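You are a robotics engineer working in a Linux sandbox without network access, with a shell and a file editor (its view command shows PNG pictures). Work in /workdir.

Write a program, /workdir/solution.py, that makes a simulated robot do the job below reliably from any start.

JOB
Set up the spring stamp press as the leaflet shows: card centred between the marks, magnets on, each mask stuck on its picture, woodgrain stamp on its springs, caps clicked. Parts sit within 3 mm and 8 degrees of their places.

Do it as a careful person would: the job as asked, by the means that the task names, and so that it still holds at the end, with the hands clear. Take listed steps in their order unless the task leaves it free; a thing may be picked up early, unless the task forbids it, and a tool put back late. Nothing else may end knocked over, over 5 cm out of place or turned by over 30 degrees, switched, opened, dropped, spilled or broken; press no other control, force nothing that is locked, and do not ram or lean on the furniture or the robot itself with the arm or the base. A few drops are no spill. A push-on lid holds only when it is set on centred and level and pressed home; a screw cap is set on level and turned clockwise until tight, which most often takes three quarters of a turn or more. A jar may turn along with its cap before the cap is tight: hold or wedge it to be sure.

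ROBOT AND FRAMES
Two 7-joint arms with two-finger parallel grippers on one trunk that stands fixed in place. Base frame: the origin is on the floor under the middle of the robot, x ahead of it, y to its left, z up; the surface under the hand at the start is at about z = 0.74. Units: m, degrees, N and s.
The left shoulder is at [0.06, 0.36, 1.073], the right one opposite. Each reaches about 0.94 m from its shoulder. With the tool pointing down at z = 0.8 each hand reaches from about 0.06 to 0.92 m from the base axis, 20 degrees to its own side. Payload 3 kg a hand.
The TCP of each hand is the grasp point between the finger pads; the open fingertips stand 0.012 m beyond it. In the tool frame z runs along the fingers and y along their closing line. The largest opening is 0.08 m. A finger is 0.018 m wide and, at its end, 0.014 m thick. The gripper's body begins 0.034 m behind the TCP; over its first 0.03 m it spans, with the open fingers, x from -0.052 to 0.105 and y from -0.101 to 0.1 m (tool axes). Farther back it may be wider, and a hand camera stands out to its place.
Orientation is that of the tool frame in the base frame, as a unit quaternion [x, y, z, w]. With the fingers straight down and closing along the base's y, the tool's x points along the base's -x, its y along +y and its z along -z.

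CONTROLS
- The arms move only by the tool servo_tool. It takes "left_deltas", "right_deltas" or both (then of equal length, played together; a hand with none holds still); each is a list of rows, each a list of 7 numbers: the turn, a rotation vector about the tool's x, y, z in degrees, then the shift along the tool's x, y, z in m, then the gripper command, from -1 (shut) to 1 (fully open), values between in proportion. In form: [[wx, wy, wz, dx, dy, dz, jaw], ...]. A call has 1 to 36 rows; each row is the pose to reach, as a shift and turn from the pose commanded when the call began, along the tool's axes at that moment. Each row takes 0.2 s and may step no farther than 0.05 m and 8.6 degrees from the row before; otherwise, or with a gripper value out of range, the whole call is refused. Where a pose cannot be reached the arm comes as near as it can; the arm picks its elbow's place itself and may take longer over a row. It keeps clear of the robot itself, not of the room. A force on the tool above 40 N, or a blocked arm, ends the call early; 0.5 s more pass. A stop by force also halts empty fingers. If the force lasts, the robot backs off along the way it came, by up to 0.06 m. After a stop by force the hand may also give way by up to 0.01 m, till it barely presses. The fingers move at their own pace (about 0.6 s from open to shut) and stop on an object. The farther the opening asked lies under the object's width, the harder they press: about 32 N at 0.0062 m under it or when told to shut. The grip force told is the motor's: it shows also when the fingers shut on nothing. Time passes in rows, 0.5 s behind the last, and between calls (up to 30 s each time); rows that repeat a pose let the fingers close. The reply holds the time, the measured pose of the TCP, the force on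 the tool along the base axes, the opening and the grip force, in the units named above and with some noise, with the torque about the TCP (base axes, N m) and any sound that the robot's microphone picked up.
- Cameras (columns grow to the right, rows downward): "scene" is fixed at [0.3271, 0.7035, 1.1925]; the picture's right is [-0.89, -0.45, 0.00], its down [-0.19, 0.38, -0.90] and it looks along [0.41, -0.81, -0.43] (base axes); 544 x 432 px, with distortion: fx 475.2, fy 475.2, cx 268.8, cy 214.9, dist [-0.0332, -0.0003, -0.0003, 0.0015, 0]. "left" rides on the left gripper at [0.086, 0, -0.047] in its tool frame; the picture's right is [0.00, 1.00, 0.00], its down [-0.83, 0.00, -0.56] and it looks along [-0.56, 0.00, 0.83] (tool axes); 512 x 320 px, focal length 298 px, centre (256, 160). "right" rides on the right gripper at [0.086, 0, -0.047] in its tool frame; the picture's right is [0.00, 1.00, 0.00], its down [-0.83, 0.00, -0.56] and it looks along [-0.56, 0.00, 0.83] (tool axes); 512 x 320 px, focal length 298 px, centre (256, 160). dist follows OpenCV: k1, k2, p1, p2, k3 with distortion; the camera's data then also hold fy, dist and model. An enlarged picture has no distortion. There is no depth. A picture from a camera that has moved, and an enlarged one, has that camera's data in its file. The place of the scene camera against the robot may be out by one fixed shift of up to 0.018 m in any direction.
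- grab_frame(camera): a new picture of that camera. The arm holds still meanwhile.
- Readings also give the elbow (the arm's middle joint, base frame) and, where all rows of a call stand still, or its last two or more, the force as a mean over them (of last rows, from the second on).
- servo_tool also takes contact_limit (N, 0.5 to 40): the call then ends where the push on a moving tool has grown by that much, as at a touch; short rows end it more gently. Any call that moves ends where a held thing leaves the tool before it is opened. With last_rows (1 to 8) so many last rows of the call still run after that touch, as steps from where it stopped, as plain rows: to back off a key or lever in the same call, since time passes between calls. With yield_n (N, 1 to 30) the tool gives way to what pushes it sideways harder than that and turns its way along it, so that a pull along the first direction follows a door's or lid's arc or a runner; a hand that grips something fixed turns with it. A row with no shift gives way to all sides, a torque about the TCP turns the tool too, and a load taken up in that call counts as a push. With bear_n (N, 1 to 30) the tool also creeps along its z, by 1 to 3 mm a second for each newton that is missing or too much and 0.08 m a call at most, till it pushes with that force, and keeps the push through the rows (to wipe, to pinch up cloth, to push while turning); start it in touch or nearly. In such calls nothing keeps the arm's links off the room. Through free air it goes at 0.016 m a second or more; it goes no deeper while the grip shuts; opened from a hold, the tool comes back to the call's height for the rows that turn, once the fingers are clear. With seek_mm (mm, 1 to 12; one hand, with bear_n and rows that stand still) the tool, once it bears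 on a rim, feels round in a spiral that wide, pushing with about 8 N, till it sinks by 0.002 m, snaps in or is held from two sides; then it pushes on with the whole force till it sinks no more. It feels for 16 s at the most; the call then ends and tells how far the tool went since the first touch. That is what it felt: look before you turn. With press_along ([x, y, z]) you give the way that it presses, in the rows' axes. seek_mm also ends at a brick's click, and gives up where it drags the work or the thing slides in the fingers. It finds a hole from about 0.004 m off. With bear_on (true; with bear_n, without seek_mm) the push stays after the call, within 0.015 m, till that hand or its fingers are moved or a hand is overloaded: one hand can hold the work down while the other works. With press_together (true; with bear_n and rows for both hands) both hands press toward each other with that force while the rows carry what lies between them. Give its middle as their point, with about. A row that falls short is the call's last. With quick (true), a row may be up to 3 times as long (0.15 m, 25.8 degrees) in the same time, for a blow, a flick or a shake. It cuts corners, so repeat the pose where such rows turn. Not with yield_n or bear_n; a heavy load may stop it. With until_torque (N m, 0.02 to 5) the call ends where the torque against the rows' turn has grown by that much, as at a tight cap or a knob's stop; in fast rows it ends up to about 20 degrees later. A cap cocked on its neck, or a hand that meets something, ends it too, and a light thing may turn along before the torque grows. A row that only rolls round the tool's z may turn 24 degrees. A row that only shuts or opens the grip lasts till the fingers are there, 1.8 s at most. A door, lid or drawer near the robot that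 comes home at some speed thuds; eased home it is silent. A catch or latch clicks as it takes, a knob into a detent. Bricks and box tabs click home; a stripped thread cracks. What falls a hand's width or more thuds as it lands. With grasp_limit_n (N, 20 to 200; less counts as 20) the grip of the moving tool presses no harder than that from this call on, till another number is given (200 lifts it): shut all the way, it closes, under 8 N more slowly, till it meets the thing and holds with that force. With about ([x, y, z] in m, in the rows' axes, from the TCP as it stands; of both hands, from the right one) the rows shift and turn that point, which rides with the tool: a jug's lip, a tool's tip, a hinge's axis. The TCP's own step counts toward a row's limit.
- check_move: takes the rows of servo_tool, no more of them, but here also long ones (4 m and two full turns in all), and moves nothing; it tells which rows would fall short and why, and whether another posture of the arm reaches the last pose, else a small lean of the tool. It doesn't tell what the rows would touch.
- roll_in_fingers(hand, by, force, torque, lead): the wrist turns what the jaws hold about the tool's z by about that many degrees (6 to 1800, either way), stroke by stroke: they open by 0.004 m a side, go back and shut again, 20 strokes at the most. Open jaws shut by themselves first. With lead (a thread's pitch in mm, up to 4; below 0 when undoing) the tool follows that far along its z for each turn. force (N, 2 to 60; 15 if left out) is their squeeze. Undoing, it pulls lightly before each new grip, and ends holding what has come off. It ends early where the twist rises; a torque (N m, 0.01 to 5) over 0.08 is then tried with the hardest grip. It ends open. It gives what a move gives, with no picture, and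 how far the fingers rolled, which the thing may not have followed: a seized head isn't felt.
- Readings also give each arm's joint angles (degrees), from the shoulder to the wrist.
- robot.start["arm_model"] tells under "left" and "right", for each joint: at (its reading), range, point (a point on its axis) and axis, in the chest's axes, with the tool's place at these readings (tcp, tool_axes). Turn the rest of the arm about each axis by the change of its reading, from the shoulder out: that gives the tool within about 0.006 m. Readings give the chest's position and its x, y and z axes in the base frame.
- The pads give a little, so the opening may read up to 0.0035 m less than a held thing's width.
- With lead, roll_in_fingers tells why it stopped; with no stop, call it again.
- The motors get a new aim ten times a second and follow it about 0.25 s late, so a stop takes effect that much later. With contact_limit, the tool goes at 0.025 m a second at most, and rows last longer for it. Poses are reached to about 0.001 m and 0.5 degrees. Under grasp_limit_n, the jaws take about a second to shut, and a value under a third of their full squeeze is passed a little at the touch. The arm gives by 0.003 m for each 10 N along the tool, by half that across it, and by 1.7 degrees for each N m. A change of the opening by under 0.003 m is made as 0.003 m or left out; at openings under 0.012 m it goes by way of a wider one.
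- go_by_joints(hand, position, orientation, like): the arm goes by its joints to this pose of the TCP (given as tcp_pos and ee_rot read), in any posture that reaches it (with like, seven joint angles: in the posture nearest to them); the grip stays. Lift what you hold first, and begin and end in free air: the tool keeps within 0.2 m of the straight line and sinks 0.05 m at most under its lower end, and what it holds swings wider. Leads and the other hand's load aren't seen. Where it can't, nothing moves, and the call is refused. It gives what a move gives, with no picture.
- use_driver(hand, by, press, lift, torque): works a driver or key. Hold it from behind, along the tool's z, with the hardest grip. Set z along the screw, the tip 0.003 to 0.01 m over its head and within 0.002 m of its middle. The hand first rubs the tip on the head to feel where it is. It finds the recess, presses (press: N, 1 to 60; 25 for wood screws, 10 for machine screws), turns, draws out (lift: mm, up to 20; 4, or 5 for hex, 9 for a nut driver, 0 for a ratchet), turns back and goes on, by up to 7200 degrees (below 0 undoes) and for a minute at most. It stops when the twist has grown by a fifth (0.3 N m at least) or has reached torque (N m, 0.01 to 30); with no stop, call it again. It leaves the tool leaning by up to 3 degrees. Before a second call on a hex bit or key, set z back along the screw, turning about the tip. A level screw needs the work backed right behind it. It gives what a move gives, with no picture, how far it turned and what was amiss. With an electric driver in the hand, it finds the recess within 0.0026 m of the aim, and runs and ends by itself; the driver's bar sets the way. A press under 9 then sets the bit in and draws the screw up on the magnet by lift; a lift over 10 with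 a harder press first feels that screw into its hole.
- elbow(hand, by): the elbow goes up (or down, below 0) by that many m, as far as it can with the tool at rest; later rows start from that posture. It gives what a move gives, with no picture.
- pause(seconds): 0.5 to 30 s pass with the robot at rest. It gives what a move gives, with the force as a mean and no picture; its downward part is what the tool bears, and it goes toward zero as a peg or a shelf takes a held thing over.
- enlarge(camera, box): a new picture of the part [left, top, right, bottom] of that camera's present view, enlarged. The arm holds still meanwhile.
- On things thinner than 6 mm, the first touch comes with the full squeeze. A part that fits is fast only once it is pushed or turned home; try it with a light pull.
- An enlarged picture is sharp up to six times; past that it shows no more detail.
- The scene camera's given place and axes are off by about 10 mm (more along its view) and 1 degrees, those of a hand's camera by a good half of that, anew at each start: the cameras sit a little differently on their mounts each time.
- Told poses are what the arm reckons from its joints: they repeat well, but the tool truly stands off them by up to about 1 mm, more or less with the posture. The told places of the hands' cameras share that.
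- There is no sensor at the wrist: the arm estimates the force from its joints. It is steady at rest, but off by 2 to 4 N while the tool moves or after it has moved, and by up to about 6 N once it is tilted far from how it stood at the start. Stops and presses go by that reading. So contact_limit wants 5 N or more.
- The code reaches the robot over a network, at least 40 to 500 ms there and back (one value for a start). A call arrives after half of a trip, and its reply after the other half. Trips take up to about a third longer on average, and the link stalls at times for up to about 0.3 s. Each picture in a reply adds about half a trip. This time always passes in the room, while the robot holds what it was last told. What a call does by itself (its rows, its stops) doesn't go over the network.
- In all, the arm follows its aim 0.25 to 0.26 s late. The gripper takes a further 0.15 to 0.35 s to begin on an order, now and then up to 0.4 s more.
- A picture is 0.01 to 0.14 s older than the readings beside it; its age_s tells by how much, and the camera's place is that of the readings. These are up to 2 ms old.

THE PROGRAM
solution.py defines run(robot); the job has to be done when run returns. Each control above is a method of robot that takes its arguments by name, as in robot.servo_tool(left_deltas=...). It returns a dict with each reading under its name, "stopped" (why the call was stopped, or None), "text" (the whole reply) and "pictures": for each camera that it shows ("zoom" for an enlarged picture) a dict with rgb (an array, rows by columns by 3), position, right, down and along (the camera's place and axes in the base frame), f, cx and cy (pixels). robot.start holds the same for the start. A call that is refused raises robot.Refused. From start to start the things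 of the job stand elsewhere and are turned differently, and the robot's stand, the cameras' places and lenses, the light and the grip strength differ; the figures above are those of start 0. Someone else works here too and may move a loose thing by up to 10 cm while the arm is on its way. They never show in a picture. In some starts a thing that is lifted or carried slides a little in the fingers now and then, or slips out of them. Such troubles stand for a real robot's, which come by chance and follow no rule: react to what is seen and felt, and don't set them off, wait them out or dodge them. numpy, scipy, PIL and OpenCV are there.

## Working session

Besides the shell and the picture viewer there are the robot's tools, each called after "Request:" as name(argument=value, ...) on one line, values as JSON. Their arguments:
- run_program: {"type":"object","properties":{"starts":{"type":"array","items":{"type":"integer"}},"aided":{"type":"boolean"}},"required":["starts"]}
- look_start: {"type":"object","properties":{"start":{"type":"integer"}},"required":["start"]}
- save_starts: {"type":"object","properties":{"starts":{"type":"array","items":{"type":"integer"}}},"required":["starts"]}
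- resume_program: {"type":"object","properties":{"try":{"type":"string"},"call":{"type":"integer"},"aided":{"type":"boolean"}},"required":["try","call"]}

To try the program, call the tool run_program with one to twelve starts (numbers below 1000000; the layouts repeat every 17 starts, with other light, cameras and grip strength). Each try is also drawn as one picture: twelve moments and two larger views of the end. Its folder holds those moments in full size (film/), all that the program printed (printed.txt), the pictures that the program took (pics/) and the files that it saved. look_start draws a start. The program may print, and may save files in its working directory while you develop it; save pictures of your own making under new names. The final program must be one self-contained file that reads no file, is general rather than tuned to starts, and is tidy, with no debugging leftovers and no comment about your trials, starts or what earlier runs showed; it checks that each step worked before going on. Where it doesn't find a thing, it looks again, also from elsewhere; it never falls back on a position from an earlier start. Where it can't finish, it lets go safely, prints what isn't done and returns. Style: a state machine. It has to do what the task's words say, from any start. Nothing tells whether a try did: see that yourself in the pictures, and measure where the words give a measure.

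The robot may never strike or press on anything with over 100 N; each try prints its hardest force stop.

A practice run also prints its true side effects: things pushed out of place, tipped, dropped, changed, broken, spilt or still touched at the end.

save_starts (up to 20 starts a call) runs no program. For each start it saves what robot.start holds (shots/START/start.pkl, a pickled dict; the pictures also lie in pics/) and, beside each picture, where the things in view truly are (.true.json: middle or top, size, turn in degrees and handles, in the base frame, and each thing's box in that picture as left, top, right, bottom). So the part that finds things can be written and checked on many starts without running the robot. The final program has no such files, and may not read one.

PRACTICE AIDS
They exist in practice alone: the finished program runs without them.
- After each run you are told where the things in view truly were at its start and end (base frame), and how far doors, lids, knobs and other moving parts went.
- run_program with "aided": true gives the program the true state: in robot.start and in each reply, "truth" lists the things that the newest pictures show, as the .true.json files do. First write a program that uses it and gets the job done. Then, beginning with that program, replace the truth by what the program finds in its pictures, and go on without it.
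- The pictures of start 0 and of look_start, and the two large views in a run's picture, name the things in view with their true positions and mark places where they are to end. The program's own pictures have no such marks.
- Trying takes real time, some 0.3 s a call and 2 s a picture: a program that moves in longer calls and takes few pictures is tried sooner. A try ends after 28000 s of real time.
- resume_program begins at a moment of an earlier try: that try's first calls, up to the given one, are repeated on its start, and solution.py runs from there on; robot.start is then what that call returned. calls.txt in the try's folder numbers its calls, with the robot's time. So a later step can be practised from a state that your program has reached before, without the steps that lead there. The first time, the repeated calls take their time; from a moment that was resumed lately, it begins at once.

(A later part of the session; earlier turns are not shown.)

Request:
run_program(starts=[51,52,53,54,55,56,57,58,59,60,61,62])

```text
start 51: the program ran to its end; ended at 741 s after 459 calls; force stops 0; side effects: none; picture: runs/052_start51/film.png
truly, at the start (base frame, m): spring stamp press middle [0.661, 0.039, 0.773], turned -93.0 degrees; stamped card panel middle [0.648, 0.239, 0.764], turned -120.0 degrees; blue maple mask middle [0.852, 0.179, 0.755], turned -123.0 degrees; blue birch mask middle [0.841, 0.291, 0.756], turned -57.0 degrees; blue beech mask middle [0.842, 0.243, 0.756], turned -72.0 degrees; blue large acorn mask middle [0.786, 0.263, 0.756], turned -97.0 degrees; blue small acorn mask middle [0.793, 0.203, 0.756], turned -72.0 degrees; woodgrain stamp bar middle [0.739, -0.128, 0.776], turned -84.0 degrees; coil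 spring middle [0.726, -0.243, 0.764], turned -68.0 degrees; red knob magnet middle [0.624, -0.283, 0.758], turned -68.0 degrees; coil spring middle [0.746, -0.293, 0.764], turned -68.0 degrees; red knob magnet middle [0.643, -0.333, 0.758], turned -68.0 degrees; yellow post cap middle [0.675, -0.263, 0.757], turned -68.0 degrees; yellow post cap middle [0.695, -0.313, 0.757], turned -68.0 degrees; card rest middle [0.657, 0.234, 0.752], turned -120.0 degrees; acorn cut-out middle [0.705, 0.392, 0.769], turned -90.0 degrees
truly, at the end (base frame, m): spring stamp press middle [0.661, 0.038, 0.773], turned -93.0 degrees; stamped card panel middle [0.661, 0.037, 0.756], turned -93.0 degrees; blue maple mask middle [0.7, 0.018, 0.765], turned -94.0 degrees; blue birch mask middle [0.666, 0.064, 0.765], turned -93.0 degrees; blue beech mask middle [0.643, 0.009, 0.765], turned -95.0 degrees; blue large acorn mask middle [0.621, 0.044, 0.765], turned -93.0 degrees; blue small acorn mask middle [0.609, 0.077, 0.765], turned -93.0 degrees; woodgrain stamp bar middle [0.661, 0.039, 0.8], turned -93.0 degrees; coil spring middle [0.761, 0.033, 0.768], turned -11.0 degrees; red knob magnet middle [0.718, 0.077, 0.767], turned -48.0 degrees; coil spring middle [0.56, 0.044, 0.768], turned -42.0 degrees; red knob magnet middle [0.604, 0.0, 0.767], turned -71.0 degrees; yellow post cap middle [0.561, 0.044, 0.802], turned -12.0 degrees; yellow post cap middle [0.76, 0.033, 0.802], turned 4.0 degrees; peg board middle [0.685, -0.288, 0.75], turned -68.0 degrees; card rest middle [0.655, 0.235, 0.752], turned -120.0 degrees
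far magnet: the far magnet is no longer where it was

start 52: the program ran to its end; ended at 844 s after 445 calls; force stops 0; side effects: none; picture: runs/052_start52/film.png
truly, at the start (base frame, m): spring stamp press middle [0.607, -0.008, 0.773], turned -89.0 degrees; stamped card panel middle [0.517, 0.159, 0.764], turned -88.0 degrees; blue maple mask middle [0.722, 0.152, 0.756], turned -111.0 degrees; blue birch mask middle [0.727, 0.248, 0.756], turned -66.0 degrees; blue beech mask middle [0.72, 0.2, 0.756], turned -81.0 degrees; blue large acorn mask middle [0.668, 0.229, 0.756], turned -106.0 degrees; blue small acorn mask middle [0.666, 0.169, 0.756], turned -81.0 degrees; woodgrain stamp bar middle [0.669, -0.18, 0.776], turned -101.0 degrees; coil spring middle [0.702, -0.333, 0.764], turned -101.0 degrees; red knob magnet middle [0.6, -0.295, 0.758], turned 72.0 degrees; coil spring middle [0.692, -0.386, 0.764], turned -101.0 degrees; red knob magnet middle [0.584, -0.365, 0.758], turned -101.0 degrees; yellow post cap middle [0.648, -0.322, 0.757], turned -101.0 degrees; yellow post cap middle [0.638, -0.375, 0.757], turned -101.0 degrees; green beech leaf cut-out middle [0.675, 0.342, 0.787], turned -90.0 degrees; acorn cut-out middle [0.605, 0.342, 0.769], turned -90.0 degrees
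truly, at the end (base frame, m): spring stamp press middle [0.607, -0.009, 0.773], turned -89.0 degrees; stamped card panel middle [0.607, -0.011, 0.756], turned -89.0 degrees; blue maple mask middle [0.648, -0.027, 0.765], turned -89.0 degrees; blue birch mask middle [0.61, 0.018, 0.765], turned -86.0 degrees; blue beech mask middle [0.594, -0.039, 0.765], turned -90.0 degrees; blue large acorn mask middle [0.567, -0.007, 0.765], turned -88.0 degrees; blue small acorn mask middle [0.554, 0.026, 0.765], turned -89.0 degrees; woodgrain stamp bar middle [0.607, -0.008, 0.8], turned -89.0 degrees; coil spring middle [0.508, -0.01, 0.768], turned -70.0 degrees; red knob magnet middle [0.553, -0.052, 0.767], turned 73.0 degrees; coil spring middle [0.706, -0.006, 0.768], turned -70.0 degrees; red knob magnet middle [0.661, 0.035, 0.767], turned 0.0 degrees; yellow post cap middle [0.507, -0.011, 0.802], turned -25.0 degrees; yellow post cap middle [0.707, -0.006, 0.802], turned -55.0 degrees; peg board middle [0.643, -0.349, 0.75], turned -101.0 degrees; acorn cut-out middle [0.605, 0.342, 0.769], turned -90.0 degrees
far magnet: the far magnet is no longer where it was

start 53: the program ran to its end; ended at 585 s after 334 calls; force stops 0; side effects: none; picture: runs/052_start53/film.png
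truly, at the start (base frame, m): spring stamp press middle [0.705, -0.005, 0.773], turned -92.0 degrees; stamped card panel middle [0.591, 0.162, 0.764], turned -98.0 degrees; blue maple mask middle [0.826, 0.15, 0.756], turned -106.0 degrees; blue birch mask middle [0.823, 0.246, 0.756], turned -61.0 degrees; blue beech mask middle [0.821, 0.198, 0.756], turned -76.0 degrees; blue large acorn mask middle [0.767, 0.222, 0.756], turned -101.0 degrees; blue small acorn mask middle [0.769, 0.162, 0.756], turned -76.0 degrees; woodgrain stamp bar middle [0.548, -0.281, 0.759], turned 4.0 degrees; coil spring middle [0.817, -0.294, 0.764], turned -82.0 degrees; red knob magnet middle [0.708, -0.31, 0.758], turned -82.0 degrees; coil spring middle [0.837, -0.35, 0.764], turned 156.0 degrees; red knob magnet middle [0.716, -0.364, 0.758], turned -82.0 degrees; yellow post cap middle [0.744, -0.304, 0.757], turned -159.0 degrees; yellow post cap middle [0.771, -0.355, 0.757], turned -82.0 degrees; acorn cut-out middle [0.635, 0.418, 0.769], turned -90.0 degrees; acorn cut-out middle [0.705, 0.342, 0.769], turned -90.0 degrees
truly, at the end (base frame, m): spring stamp press middle [0.705, -0.005, 0.773], turned -92.0 degrees; stamped card panel middle [0.705, -0.004, 0.756], turned -92.0 degrees; blue maple mask middle [0.745, -0.023, 0.765], turned -92.0 degrees; blue birch mask middle [0.71, 0.026, 0.765], turned -91.0 degrees; blue beech mask middle [0.69, -0.033, 0.765], turned -92.0 degrees; blue large acorn mask middle [0.664, 0.002, 0.765], turned -92.0 degrees; blue small acorn mask middle [0.653, 0.035, 0.765], turned -91.0 degrees; woodgrain stamp bar middle [0.548, -0.281, 0.759], turned 4.0 degrees; coil spring middle [0.817, -0.294, 0.764], turned -82.0 degrees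; red knob magnet middle [0.647, -0.046, 0.767], turned -83.0 degrees; coil spring middle [0.837, -0.35, 0.764], turned 156.0 degrees; red knob magnet middle [0.76, 0.036, 0.767], turned -68.0 degrees; yellow post cap middle [0.744, -0.304, 0.757], turned -159.0 degrees; yellow post cap middle [0.771, -0.355, 0.757], turned -82.0 degrees; card rest middle [0.598, 0.161, 0.752], turned -98.0 degrees; black mask tile middle [0.802, 0.193, 0.743], turned -86.0 degrees

start 54: the program ran to its end; ended at 723 s after 449 calls; force stops 0; side effects: none; picture: runs/052_start54/film.png
truly, at the start (base frame, m): spring stamp press middle [0.66, 0.022, 0.773], turned -96.0 degrees; stamped card panel middle [0.583, 0.214, 0.764], turned -67.0 degrees; blue maple mask middle [0.823, 0.18, 0.756], turned -115.0 degrees; blue birch mask middle [0.834, 0.275, 0.756], turned -70.0 degrees; blue beech mask middle [0.824, 0.228, 0.756], turned -85.0 degrees; blue large acorn mask middle [0.774, 0.26, 0.756], turned -110.0 degrees; blue small acorn mask middle [0.768, 0.2, 0.756], turned -85.0 degrees; woodgrain stamp bar middle [0.697, -0.134, 0.776], turned -91.0 degrees; coil spring middle [0.793, -0.284, 0.764], turned -95.0 degrees; red knob magnet middle [0.719, -0.221, 0.758], turned -123.0 degrees; coil spring middle [0.782, -0.327, 0.764], turned -123.0 degrees; red knob magnet middle [0.69, -0.267, 0.758], turned -123.0 degrees; yellow post cap middle [0.765, -0.252, 0.757], turned -123.0 degrees; yellow post cap middle [0.717, -0.295, 0.757], turned -122.0 degrees; acorn cut-out middle [0.705, 0.392, 0.769], turned -90.0 degrees; acorn cut-out middle [0.635, 0.468, 0.769], turned -90.0 degrees
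truly, at the end (base frame, m): spring stamp press middle [0.66, 0.022, 0.773], turned -96.0 degrees; stamped card panel middle [0.661, 0.021, 0.756], turned -95.0 degrees; blue maple mask middle [0.699, 0.0, 0.765], turned -95.0 degrees; blue birch mask middle [0.668, 0.049, 0.765], turned -95.0 degrees; blue beech mask middle [0.645, -0.008, 0.765], turned -96.0 degrees; blue large acorn mask middle [0.621, 0.029, 0.765], turned -95.0 degrees; blue small acorn mask middle [0.611, 0.063, 0.765], turned -94.0 degrees; woodgrain stamp bar middle [0.661, 0.021, 0.8], turned -96.0 degrees; coil spring middle [0.561, 0.031, 0.768], turned -55.0 degrees; red knob magnet middle [0.603, -0.015, 0.767], turned -99.0 degrees; coil spring middle [0.759, 0.012, 0.768], turned -129.0 degrees; red knob magnet middle [0.718, 0.058, 0.767], turned -8.0 degrees; yellow post cap middle [0.561, 0.032, 0.802], turned -69.0 degrees; yellow post cap middle [0.76, 0.012, 0.802], turned -53.0 degrees; peg board middle [0.751, -0.274, 0.75], turned -123.0 degrees; card rest middle [0.591, 0.218, 0.752], turned -68.0 degrees

start 55: the program ran to its end; ended at 557 s after 260 calls; force stops 0; side effects: none; picture: runs/052_start55/film.png
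truly, at the start (base frame, m): spring stamp press middle [0.611, -0.074, 0.773], turned -86.0 degrees; stamped card panel middle [0.442, 0.114, 0.764], turned -97.0 degrees; blue maple mask middle [0.722, 0.108, 0.756], turned -116.0 degrees; blue birch mask middle [0.736, 0.203, 0.756], turned -71.0 degrees; blue beech mask middle [0.725, 0.156, 0.756], turned -86.0 degrees; blue large acorn mask middle [0.667, 0.196, 0.755], turned 80.0 degrees; blue small acorn mask middle [0.671, 0.111, 0.755], turned 97.0 degrees; woodgrain stamp bar middle [0.548, -0.239, 0.776], turned -89.0 degrees; coil spring middle [0.738, -0.338, 0.764], turned -67.0 degrees; red knob magnet middle [0.636, -0.38, 0.758], turned -67.0 degrees; coil spring middle [0.759, -0.388, 0.764], turned -67.0 degrees; red knob magnet middle [0.657, -0.43, 0.758], turned -67.0 degrees; yellow post cap middle [0.687, -0.359, 0.757], turned -67.0 degrees; yellow post cap middle [0.708, -0.409, 0.757], turned -67.0 degrees; acorn cut-out middle [0.605, 0.292, 0.769], turned -90.0 degrees; green beech leaf cut-out middle [0.675, 0.292, 0.787], turned -90.0 degrees
truly, at the end (base frame, m): spring stamp press middle [0.611, -0.074, 0.773], turned -86.0 degrees; stamped card panel middle [0.61, -0.073, 0.756], turned -86.0 degrees; blue maple mask middle [0.651, -0.087, 0.765], turned -86.0 degrees; blue birch mask middle [0.613, -0.043, 0.765], turned -85.0 degrees; blue beech mask middle [0.599, -0.103, 0.765], turned -87.0 degrees; blue large acorn mask middle [0.668, 0.194, 0.755], turned 79.0 degrees; blue small acorn mask middle [0.554, -0.039, 0.765], turned -86.0 degrees; woodgrain stamp bar middle [0.548, -0.239, 0.776], turned -89.0 degrees; coil spring middle [0.738, -0.338, 0.764], turned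 -67.0 degrees; red knob magnet middle [0.664, -0.028, 0.767], turned 42.0 degrees; coil spring middle [0.759, -0.388, 0.764], turned -67.0 degrees; red knob magnet middle [0.561, -0.119, 0.767], turned -92.0 degrees; yellow post cap middle [0.687, -0.359, 0.757], turned -67.0 degrees; yellow post cap middle [0.708, -0.409, 0.757], turned -67.0 degrees; card rest middle [0.45, 0.112, 0.752], turned -97.0 degrees; stamp rest middle [0.548, -0.239, 0.75], turned -89.0 degrees

start 56: the program ran to its end; ended at 792 s after 473 calls; force stops 0; side effects: none; picture: runs/052_start56/film.png
truly, at the start (base frame, m): spring stamp press middle [0.666, 0.047, 0.773], turned -88.0 degrees; stamped card panel middle [0.62, 0.276, 0.764], turned -84.0 degrees; blue maple mask middle [0.804, 0.21, 0.756], turned -100.0 degrees; blue birch mask middle [0.792, 0.305, 0.756], turned -55.0 degrees; blue beech mask middle [0.794, 0.257, 0.756], turned -70.0 degrees; blue large acorn mask middle [0.738, 0.276, 0.756], turned -95.0 degrees; blue small acorn mask middle [0.746, 0.216, 0.756], turned -70.0 degrees; woodgrain stamp bar middle [0.692, -0.121, 0.776], turned -82.0 degrees; coil spring middle [0.728, -0.284, 0.764], turned -121.0 degrees; red knob magnet middle [0.634, -0.227, 0.758], turned -121.0 degrees; coil spring middle [0.7, -0.33, 0.764], turned -121.0 degrees; red knob magnet middle [0.606, -0.273, 0.758], turned -121.0 degrees; yellow post cap middle [0.681, -0.256, 0.757], turned -121.0 degrees; yellow post cap middle [0.649, -0.317, 0.757], turned -19.0 degrees; peg board middle [0.667, -0.279, 0.75], turned -121.0 degrees; acorn cut-out middle [0.655, 0.392, 0.769], turned -90.0 degrees
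truly, at the end (base frame, m): spring stamp press middle [0.666, 0.047, 0.773], turned -89.0 degrees; stamped card panel middle [0.666, 0.047, 0.756], turned -89.0 degrees; blue maple mask middle [0.705, 0.03, 0.765], turned -90.0 degrees; blue birch mask middle [0.668, 0.076, 0.765], turned -90.0 degrees; blue beech mask middle [0.652, 0.017, 0.765], turned -90.0 degrees; blue large acorn mask middle [0.625, 0.051, 0.765], turned -89.0 degrees; blue small acorn mask middle [0.612, 0.083, 0.765], turned -89.0 degrees; woodgrain stamp bar middle [0.667, 0.046, 0.8], turned -88.0 degrees; coil spring middle [0.766, 0.048, 0.768], turned -90.0 degrees; red knob magnet middle [0.614, 0.002, 0.767], turned -135.0 degrees; coil spring middle [0.566, 0.043, 0.768], turned -90.0 degrees; red knob magnet middle [0.72, 0.088, 0.767], turned -119.0 degrees; yellow post cap middle [0.566, 0.044, 0.802], turned -59.0 degrees; yellow post cap middle [0.766, 0.049, 0.802], turned 27.0 degrees; peg board middle [0.667, -0.279, 0.75], turned -121.0 degrees; acorn cut-out middle [0.585, 0.468, 0.769], turned -90.0 degrees

start 57: the program ran to its end; ended at 850 s after 513 calls; force stops 0; side effects: none; picture: runs/052_start57/film.png
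truly, at the start (base frame, m): spring stamp press middle [0.566, -0.064, 0.773], turned -84.0 degrees; stamped card panel middle [0.522, 0.169, 0.764], turned -94.0 degrees; blue maple mask middle [0.706, 0.092, 0.756], turned -117.0 degrees; blue birch mask middle [0.722, 0.187, 0.756], turned -72.0 degrees; blue beech mask middle [0.71, 0.14, 0.756], turned -87.0 degrees; blue large acorn mask middle [0.661, 0.174, 0.756], turned -112.0 degrees; blue small acorn mask middle [0.656, 0.1, 0.755], turned 130.0 degrees; woodgrain stamp bar middle [0.448, -0.3, 0.762], turned 7.0 degrees; coil spring middle [0.629, -0.338, 0.764], turned 71.0 degrees; red knob magnet middle [0.506, -0.326, 0.758], turned -89.0 degrees; coil spring middle [0.617, -0.378, 0.764], turned -89.0 degrees; red knob magnet middle [0.508, -0.38, 0.758], turned -89.0 degrees; yellow post cap middle [0.561, -0.325, 0.757], turned -89.0 degrees; yellow post cap middle [0.579, -0.38, 0.757], turned 168.0 degrees; peg board middle [0.562, -0.352, 0.75], turned -89.0 degrees; green beech leaf cut-out middle [0.675, 0.292, 0.787], turned -90.0 degrees
truly, at the end (base frame, m): spring stamp press middle [0.565, -0.064, 0.773], turned -84.0 degrees; stamped card panel middle [0.566, -0.064, 0.756], turned -84.0 degrees; blue maple mask middle [0.609, -0.076, 0.765], turned -85.0 degrees; blue birch mask middle [0.566, -0.034, 0.765], turned -83.0 degrees; blue beech mask middle [0.555, -0.094, 0.765], turned -84.0 degrees; blue large acorn mask middle [0.526, -0.061, 0.765], turned -83.0 degrees; blue small acorn mask middle [0.511, -0.03, 0.765], turned -81.0 degrees; woodgrain stamp bar middle [0.565, -0.063, 0.8], turned 96.0 degrees; coil spring middle [0.665, -0.053, 0.768], turned 65.0 degrees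; red knob magnet middle [0.615, -0.015, 0.767], turned 8.0 degrees; coil spring middle [0.465, -0.075, 0.768], turned -53.0 degrees; red knob magnet middle [0.516, -0.111, 0.767], turned -79.0 degrees; yellow post cap middle [0.465, -0.074, 0.802], turned -8.0 degrees; yellow post cap middle [0.664, -0.053, 0.802], turned -96.0 degrees; acorn cut-out middle [0.535, 0.368, 0.769], turned -90.0 degrees; peg board middle [0.562, -0.352, 0.75], turned -89.0 degrees
large acorn mask: it is nowhere to be seen

start 58: the program ran to its end; ended at 766 s after 429 calls; force stops 0; side effects: none; picture: runs/052_start58/film.png
truly, at the start (base frame, m): spring stamp press middle [0.662, 0.02, 0.773], turned -93.0 degrees; stamped card panel middle [0.535, 0.229, 0.764], turned -69.0 degrees; blue maple mask middle [0.776, 0.177, 0.756], turned -128.0 degrees; blue birch mask middle [0.809, 0.268, 0.756], turned -83.0 degrees; blue beech mask middle [0.789, 0.224, 0.756], turned -98.0 degrees; blue large acorn mask middle [0.748, 0.266, 0.756], turned -123.0 degrees; blue small acorn mask middle [0.728, 0.21, 0.756], turned -98.0 degrees; woodgrain stamp bar middle [0.688, -0.141, 0.776], turned -93.0 degrees; coil spring middle [0.681, -0.237, 0.764], turned -78.0 degrees; red knob magnet middle [0.573, -0.26, 0.758], turned -78.0 degrees; coil spring middle [0.692, -0.29, 0.764], turned -78.0 degrees; red knob magnet middle [0.585, -0.313, 0.758], turned -78.0 degrees; yellow post cap middle [0.627, -0.248, 0.757], turned -78.0 degrees; yellow post cap middle [0.628, -0.32, 0.757], turned 13.0 degrees; acorn cut-out middle [0.655, 0.392, 0.769], turned -90.0 degrees; peg board middle [0.633, -0.275, 0.75], turned -78.0 degrees
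truly, at the end (base frame, m): spring stamp press middle [0.662, 0.02, 0.773], turned -93.0 degrees; stamped card panel middle [0.661, 0.02, 0.756], turned -93.0 degrees; blue maple mask middle [0.7, 0.001, 0.765], turned -93.0 degrees; blue birch mask middle [0.667, 0.049, 0.765], turned -93.0 degrees; blue beech mask middle [0.645, -0.008, 0.765], turned -92.0 degrees; blue large acorn mask middle [0.62, 0.027, 0.765], turned -93.0 degrees; blue small acorn mask middle [0.61, 0.061, 0.765], turned -93.0 degrees; woodgrain stamp bar middle [0.662, 0.02, 0.8], turned -93.0 degrees; coil spring middle [0.762, 0.015, 0.768], turned -126.0 degrees; red knob magnet middle [0.606, -0.019, 0.767], turned -35.0 degrees; coil spring middle [0.561, 0.024, 0.768], turned -50.0 degrees; red knob magnet middle [0.719, 0.06, 0.767], turned -6.0 degrees; yellow post cap middle [0.762, 0.015, 0.802], turned -51.0 degrees; yellow post cap middle [0.562, 0.025, 0.802], turned 85.0 degrees; peg board middle [0.633, -0.275, 0.75], turned -78.0 degrees; acorn cut-out middle [0.585, 0.468, 0.769], turned -90.0 degrees

start 59: the program ran to its end; ended at 1176 s after 674 calls; force stops 0; side effects: none; picture: runs/052_start59/film.png
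truly, at the start (base frame, m): spring stamp press middle [0.753, 0.025, 0.773], turned -91.0 degrees; stamped card panel middle [0.668, 0.231, 0.764], turned -98.0 degrees; blue maple mask middle [0.827, 0.203, 0.756], turned -116.0 degrees; blue birch mask middle [0.842, 0.314, 0.755], turned -99.0 degrees; blue beech mask middle [0.83, 0.251, 0.756], turned -86.0 degrees; blue large acorn mask middle [0.781, 0.284, 0.756], turned -111.0 degrees; blue small acorn mask middle [0.773, 0.224, 0.756], turned -86.0 degrees; woodgrain stamp bar middle [0.738, -0.132, 0.776], turned -83.0 degrees; coil spring middle [0.808, -0.251, 0.764], turned -65.0 degrees; red knob magnet middle [0.708, -0.297, 0.758], turned -65.0 degrees; coil spring middle [0.841, -0.311, 0.764], turned 79.0 degrees; red knob magnet middle [0.731, -0.346, 0.758], turned -65.0 degrees; yellow post cap middle [0.758, -0.274, 0.757], turned -65.0 degrees; yellow post cap middle [0.78, -0.323, 0.757], turned -65.0 degrees; acorn cut-out middle [0.705, 0.392, 0.769], turned -90.0 degrees; acorn cut-out middle [0.635, 0.468, 0.769], turned -90.0 degrees
truly, at the end (base frame, m): spring stamp press middle [0.719, 0.026, 0.773], turned -92.0 degrees; stamped card panel middle [0.719, 0.025, 0.756], turned -92.0 degrees; blue maple mask middle [0.759, 0.006, 0.765], turned -93.0 degrees; blue birch mask middle [0.724, 0.053, 0.765], turned -92.0 degrees; blue beech mask middle [0.704, -0.005, 0.765], turned -93.0 degrees; blue large acorn mask middle [0.679, 0.033, 0.765], turned -92.0 degrees; blue small acorn mask middle [0.667, 0.065, 0.765], turned -94.0 degrees; woodgrain stamp bar middle [0.738, -0.132, 0.776], turned -83.0 degrees; coil spring middle [0.619, 0.03, 0.768], turned -47.0 degrees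; red knob magnet middle [0.763, 0.05, 0.768], turned 3.0 degrees; coil spring middle [0.819, 0.022, 0.768], turned 107.0 degrees; red knob magnet middle [0.775, 0.065, 0.767], turned -5.0 degrees; yellow post cap middle [0.758, -0.274, 0.757], turned -65.0 degrees; yellow post cap middle [0.78, -0.323, 0.757], turned -65.0 degrees; stamp rest middle [0.738, -0.132, 0.75], turned -83.0 degrees; card rest middle [0.674, 0.23, 0.752], turned -97.0 degrees
card: the fingers met something on their way to the card
card: the card is no longer where it was
far magnet: the far magnet is no longer where it was
far magnet: the far magnet met something above its place
near magnet: it is nowhere to be seen
near magnet: the right arm was stopped: stopped in row 8 (right hand): the held thing left the tool; the commanded pose is now the measured one

start 60: the program ran to its end; ended at 731 s after 460 calls; force stops 0; side effects: none; picture: runs/052_start60/film.png
truly, at the start (base frame, m): spring stamp press middle [0.716, -0.116, 0.773], turned -89.0 degrees; stamped card panel middle [0.592, 0.106, 0.764], turned -82.0 degrees; blue maple mask middle [0.83, 0.058, 0.756], turned -114.0 degrees; blue birch mask middle [0.846, 0.166, 0.755], turned 11.0 degrees; blue beech mask middle [0.831, 0.106, 0.756], turned -84.0 degrees; blue large acorn mask middle [0.781, 0.138, 0.756], turned -109.0 degrees; blue small acorn mask middle [0.775, 0.078, 0.756], turned -84.0 degrees; woodgrain stamp bar middle [0.841, -0.337, 0.76], turned -19.0 degrees; coil spring middle [0.712, -0.4, 0.764], turned -102.0 degrees; red knob magnet middle [0.605, -0.363, 0.758], turned 27.0 degrees; coil spring middle [0.7, -0.453, 0.764], turned -102.0 degrees; red knob magnet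 middle [0.593, -0.43, 0.758], turned -102.0 degrees; yellow post cap middle [0.644, -0.371, 0.757], turned -95.0 degrees; yellow post cap middle [0.647, -0.442, 0.757], turned -102.0 degrees; red maple leaf cut-out middle [0.615, 0.715, 0.784], turned -90.0 degrees; peg board middle [0.652, -0.415, 0.75], turned -102.0 degrees
truly, at the end (base frame, m): spring stamp press middle [0.677, -0.114, 0.773], turned -89.0 degrees; stamped card panel middle [0.679, -0.115, 0.756], turned -90.0 degrees; blue maple mask middle [0.719, -0.131, 0.765], turned -90.0 degrees; blue birch mask middle [0.683, -0.086, 0.765], turned -90.0 degrees; blue beech mask middle [0.664, -0.144, 0.765], turned -90.0 degrees; blue large acorn mask middle [0.638, -0.109, 0.765], turned -89.0 degrees; blue small acorn mask middle [0.626, -0.078, 0.765], turned -90.0 degrees; woodgrain stamp bar middle [0.677, -0.114, 0.8], turned 91.0 degrees; coil spring middle [0.578, -0.115, 0.768], turned -86.0 degrees; red knob magnet middle [0.624, -0.157, 0.767], turned 27.0 degrees; coil spring middle [0.777, -0.113, 0.768], turned -56.0 degrees; red knob magnet middle [0.733, -0.072, 0.767], turned -12.0 degrees; yellow post cap middle [0.577, -0.116, 0.802], turned -20.0 degrees; yellow post cap middle [0.777, -0.113, 0.802], turned -11.0 degrees; peg board middle [0.652, -0.415, 0.75], turned -102.0 degrees; stamp rest middle [0.71, -0.28, 0.75], turned -90.0 degrees

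start 61: the program ran to its end; ended at 722 s after 447 calls; force stops 0; side effects: none; picture: runs/052_start61/film.png
truly, at the start (base frame, m): spring stamp press middle [0.665, 0.038, 0.773], turned -89.0 degrees; stamped card panel middle [0.657, 0.213, 0.764], turned -106.0 degrees; blue maple mask middle [0.825, 0.207, 0.756], turned -109.0 degrees; blue birch mask middle [0.846, 0.318, 0.755], turned -145.0 degrees; blue beech mask middle [0.823, 0.255, 0.756], turned -79.0 degrees; blue large acorn mask middle [0.77, 0.282, 0.756], turned -104.0 degrees; blue small acorn mask middle [0.769, 0.222, 0.756], turned -79.0 degrees; woodgrain stamp bar middle [0.717, -0.166, 0.766], turned 88.0 degrees; coil spring middle [0.803, -0.24, 0.764], turned -58.0 degrees; red knob magnet middle [0.709, -0.298, 0.758], turned -58.0 degrees; coil spring middle [0.831, -0.286, 0.764], turned -58.0 degrees; red knob magnet middle [0.738, -0.344, 0.758], turned -58.0 degrees; yellow post cap middle [0.756, -0.269, 0.757], turned -58.0 degrees; yellow post cap middle [0.785, -0.315, 0.757], turned -58.0 degrees; acorn cut-out middle [0.705, 0.392, 0.769], turned -90.0 degrees; acorn cut-out middle [0.635, 0.468, 0.769], turned -90.0 degrees
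truly, at the end (base frame, m): spring stamp press middle [0.665, 0.038, 0.773], turned -89.0 degrees; stamped card panel middle [0.666, 0.039, 0.756], turned -89.0 degrees; blue maple mask middle [0.706, 0.021, 0.765], turned -90.0 degrees; blue birch mask middle [0.668, 0.067, 0.765], turned -91.0 degrees; blue beech mask middle [0.65, 0.01, 0.765], turned -89.0 degrees; blue large acorn mask middle [0.627, 0.042, 0.765], turned -89.0 degrees; blue small acorn mask middle [0.61, 0.074, 0.765], turned -89.0 degrees; woodgrain stamp bar middle [0.665, 0.039, 0.8], turned 91.0 degrees; coil spring middle [0.565, 0.037, 0.768], turned -43.0 degrees; red knob magnet middle [0.612, -0.004, 0.767], turned -58.0 degrees; coil spring middle [0.764, 0.04, 0.768], turned -28.0 degrees; red knob magnet middle [0.719, 0.082, 0.767], turned 32.0 degrees; yellow post cap middle [0.765, 0.04, 0.802], turned 17.0 degrees; yellow post cap middle [0.565, 0.037, 0.802], turned 17.0 degrees; peg board middle [0.77, -0.292, 0.75], turned -58.0 degrees; acorn cut-out middle [0.635, 0.468, 0.769], turned -90.0 degrees
maple mask: no grip on it is within reach and clear of its surroundings

start 62: the program ran to its end; ended at 934 s after 491 calls; force stops 0; side effects: none; picture: runs/052_start62/film.png
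truly, at the start (base frame, m): spring stamp press middle [0.685, -0.054, 0.773], turned -89.0 degrees; stamped card panel middle [0.562, 0.102, 0.764], turned -90.0 degrees; blue maple mask middle [0.824, 0.091, 0.756], turned -107.0 degrees; blue birch mask middle [0.823, 0.188, 0.756], turned -62.0 degrees; blue beech mask middle [0.819, 0.139, 0.756], turned -77.0 degrees; blue large acorn mask middle [0.766, 0.164, 0.756], turned -102.0 degrees; blue small acorn mask middle [0.767, 0.104, 0.756], turned -77.0 degrees; woodgrain stamp bar middle [0.707, -0.207, 0.776], turned -94.0 degrees; coil spring middle [0.804, -0.337, 0.764], turned -102.0 degrees; red knob magnet middle [0.697, -0.315, 0.758], turned -102.0 degrees; coil spring middle [0.815, -0.377, 0.764], turned -58.0 degrees; red knob magnet middle [0.67, -0.36, 0.758], turned 105.0 degrees; yellow post cap middle [0.759, -0.311, 0.757], turned -5.0 degrees; yellow post cap middle [0.766, -0.377, 0.757], turned 138.0 degrees; acorn cut-out middle [0.705, 0.292, 0.769], turned -90.0 degrees; green beech leaf cut-out middle [0.775, 0.292, 0.787], turned -90.0 degrees
truly, at the end (base frame, m): spring stamp press middle [0.685, -0.054, 0.773], turned -89.0 degrees; stamped card panel middle [0.687, -0.053, 0.756], turned -88.0 degrees; blue maple mask middle [0.728, -0.069, 0.765], turned -89.0 degrees; blue birch mask middle [0.689, -0.025, 0.765], turned -88.0 degrees; blue beech mask middle [0.674, -0.082, 0.765], turned -89.0 degrees; blue large acorn mask middle [0.645, -0.05, 0.765], turned -88.0 degrees; blue small acorn mask middle [0.633, -0.018, 0.765], turned -89.0 degrees; woodgrain stamp bar middle [0.686, -0.054, 0.8], turned -89.0 degrees; coil spring middle [0.586, -0.057, 0.768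], turned -86.0 degrees; red knob magnet middle [0.632, -0.096, 0.767], turned -131.0 degrees; coil spring middle [0.786, -0.053, 0.768], turned 16.0 degrees; red knob magnet middle [0.74, -0.01, 0.767], turned -164.0 degrees; yellow post cap middle [0.585, -0.056, 0.802], turned 71.0 degrees; yellow post cap middle [0.785, -0.053, 0.802], turned -160.0 degrees; peg board middle [0.745, -0.353, 0.75], turned -102.0 degrees; stamp rest middle [0.707, -0.207, 0.75], turned -94.0 degrees
```

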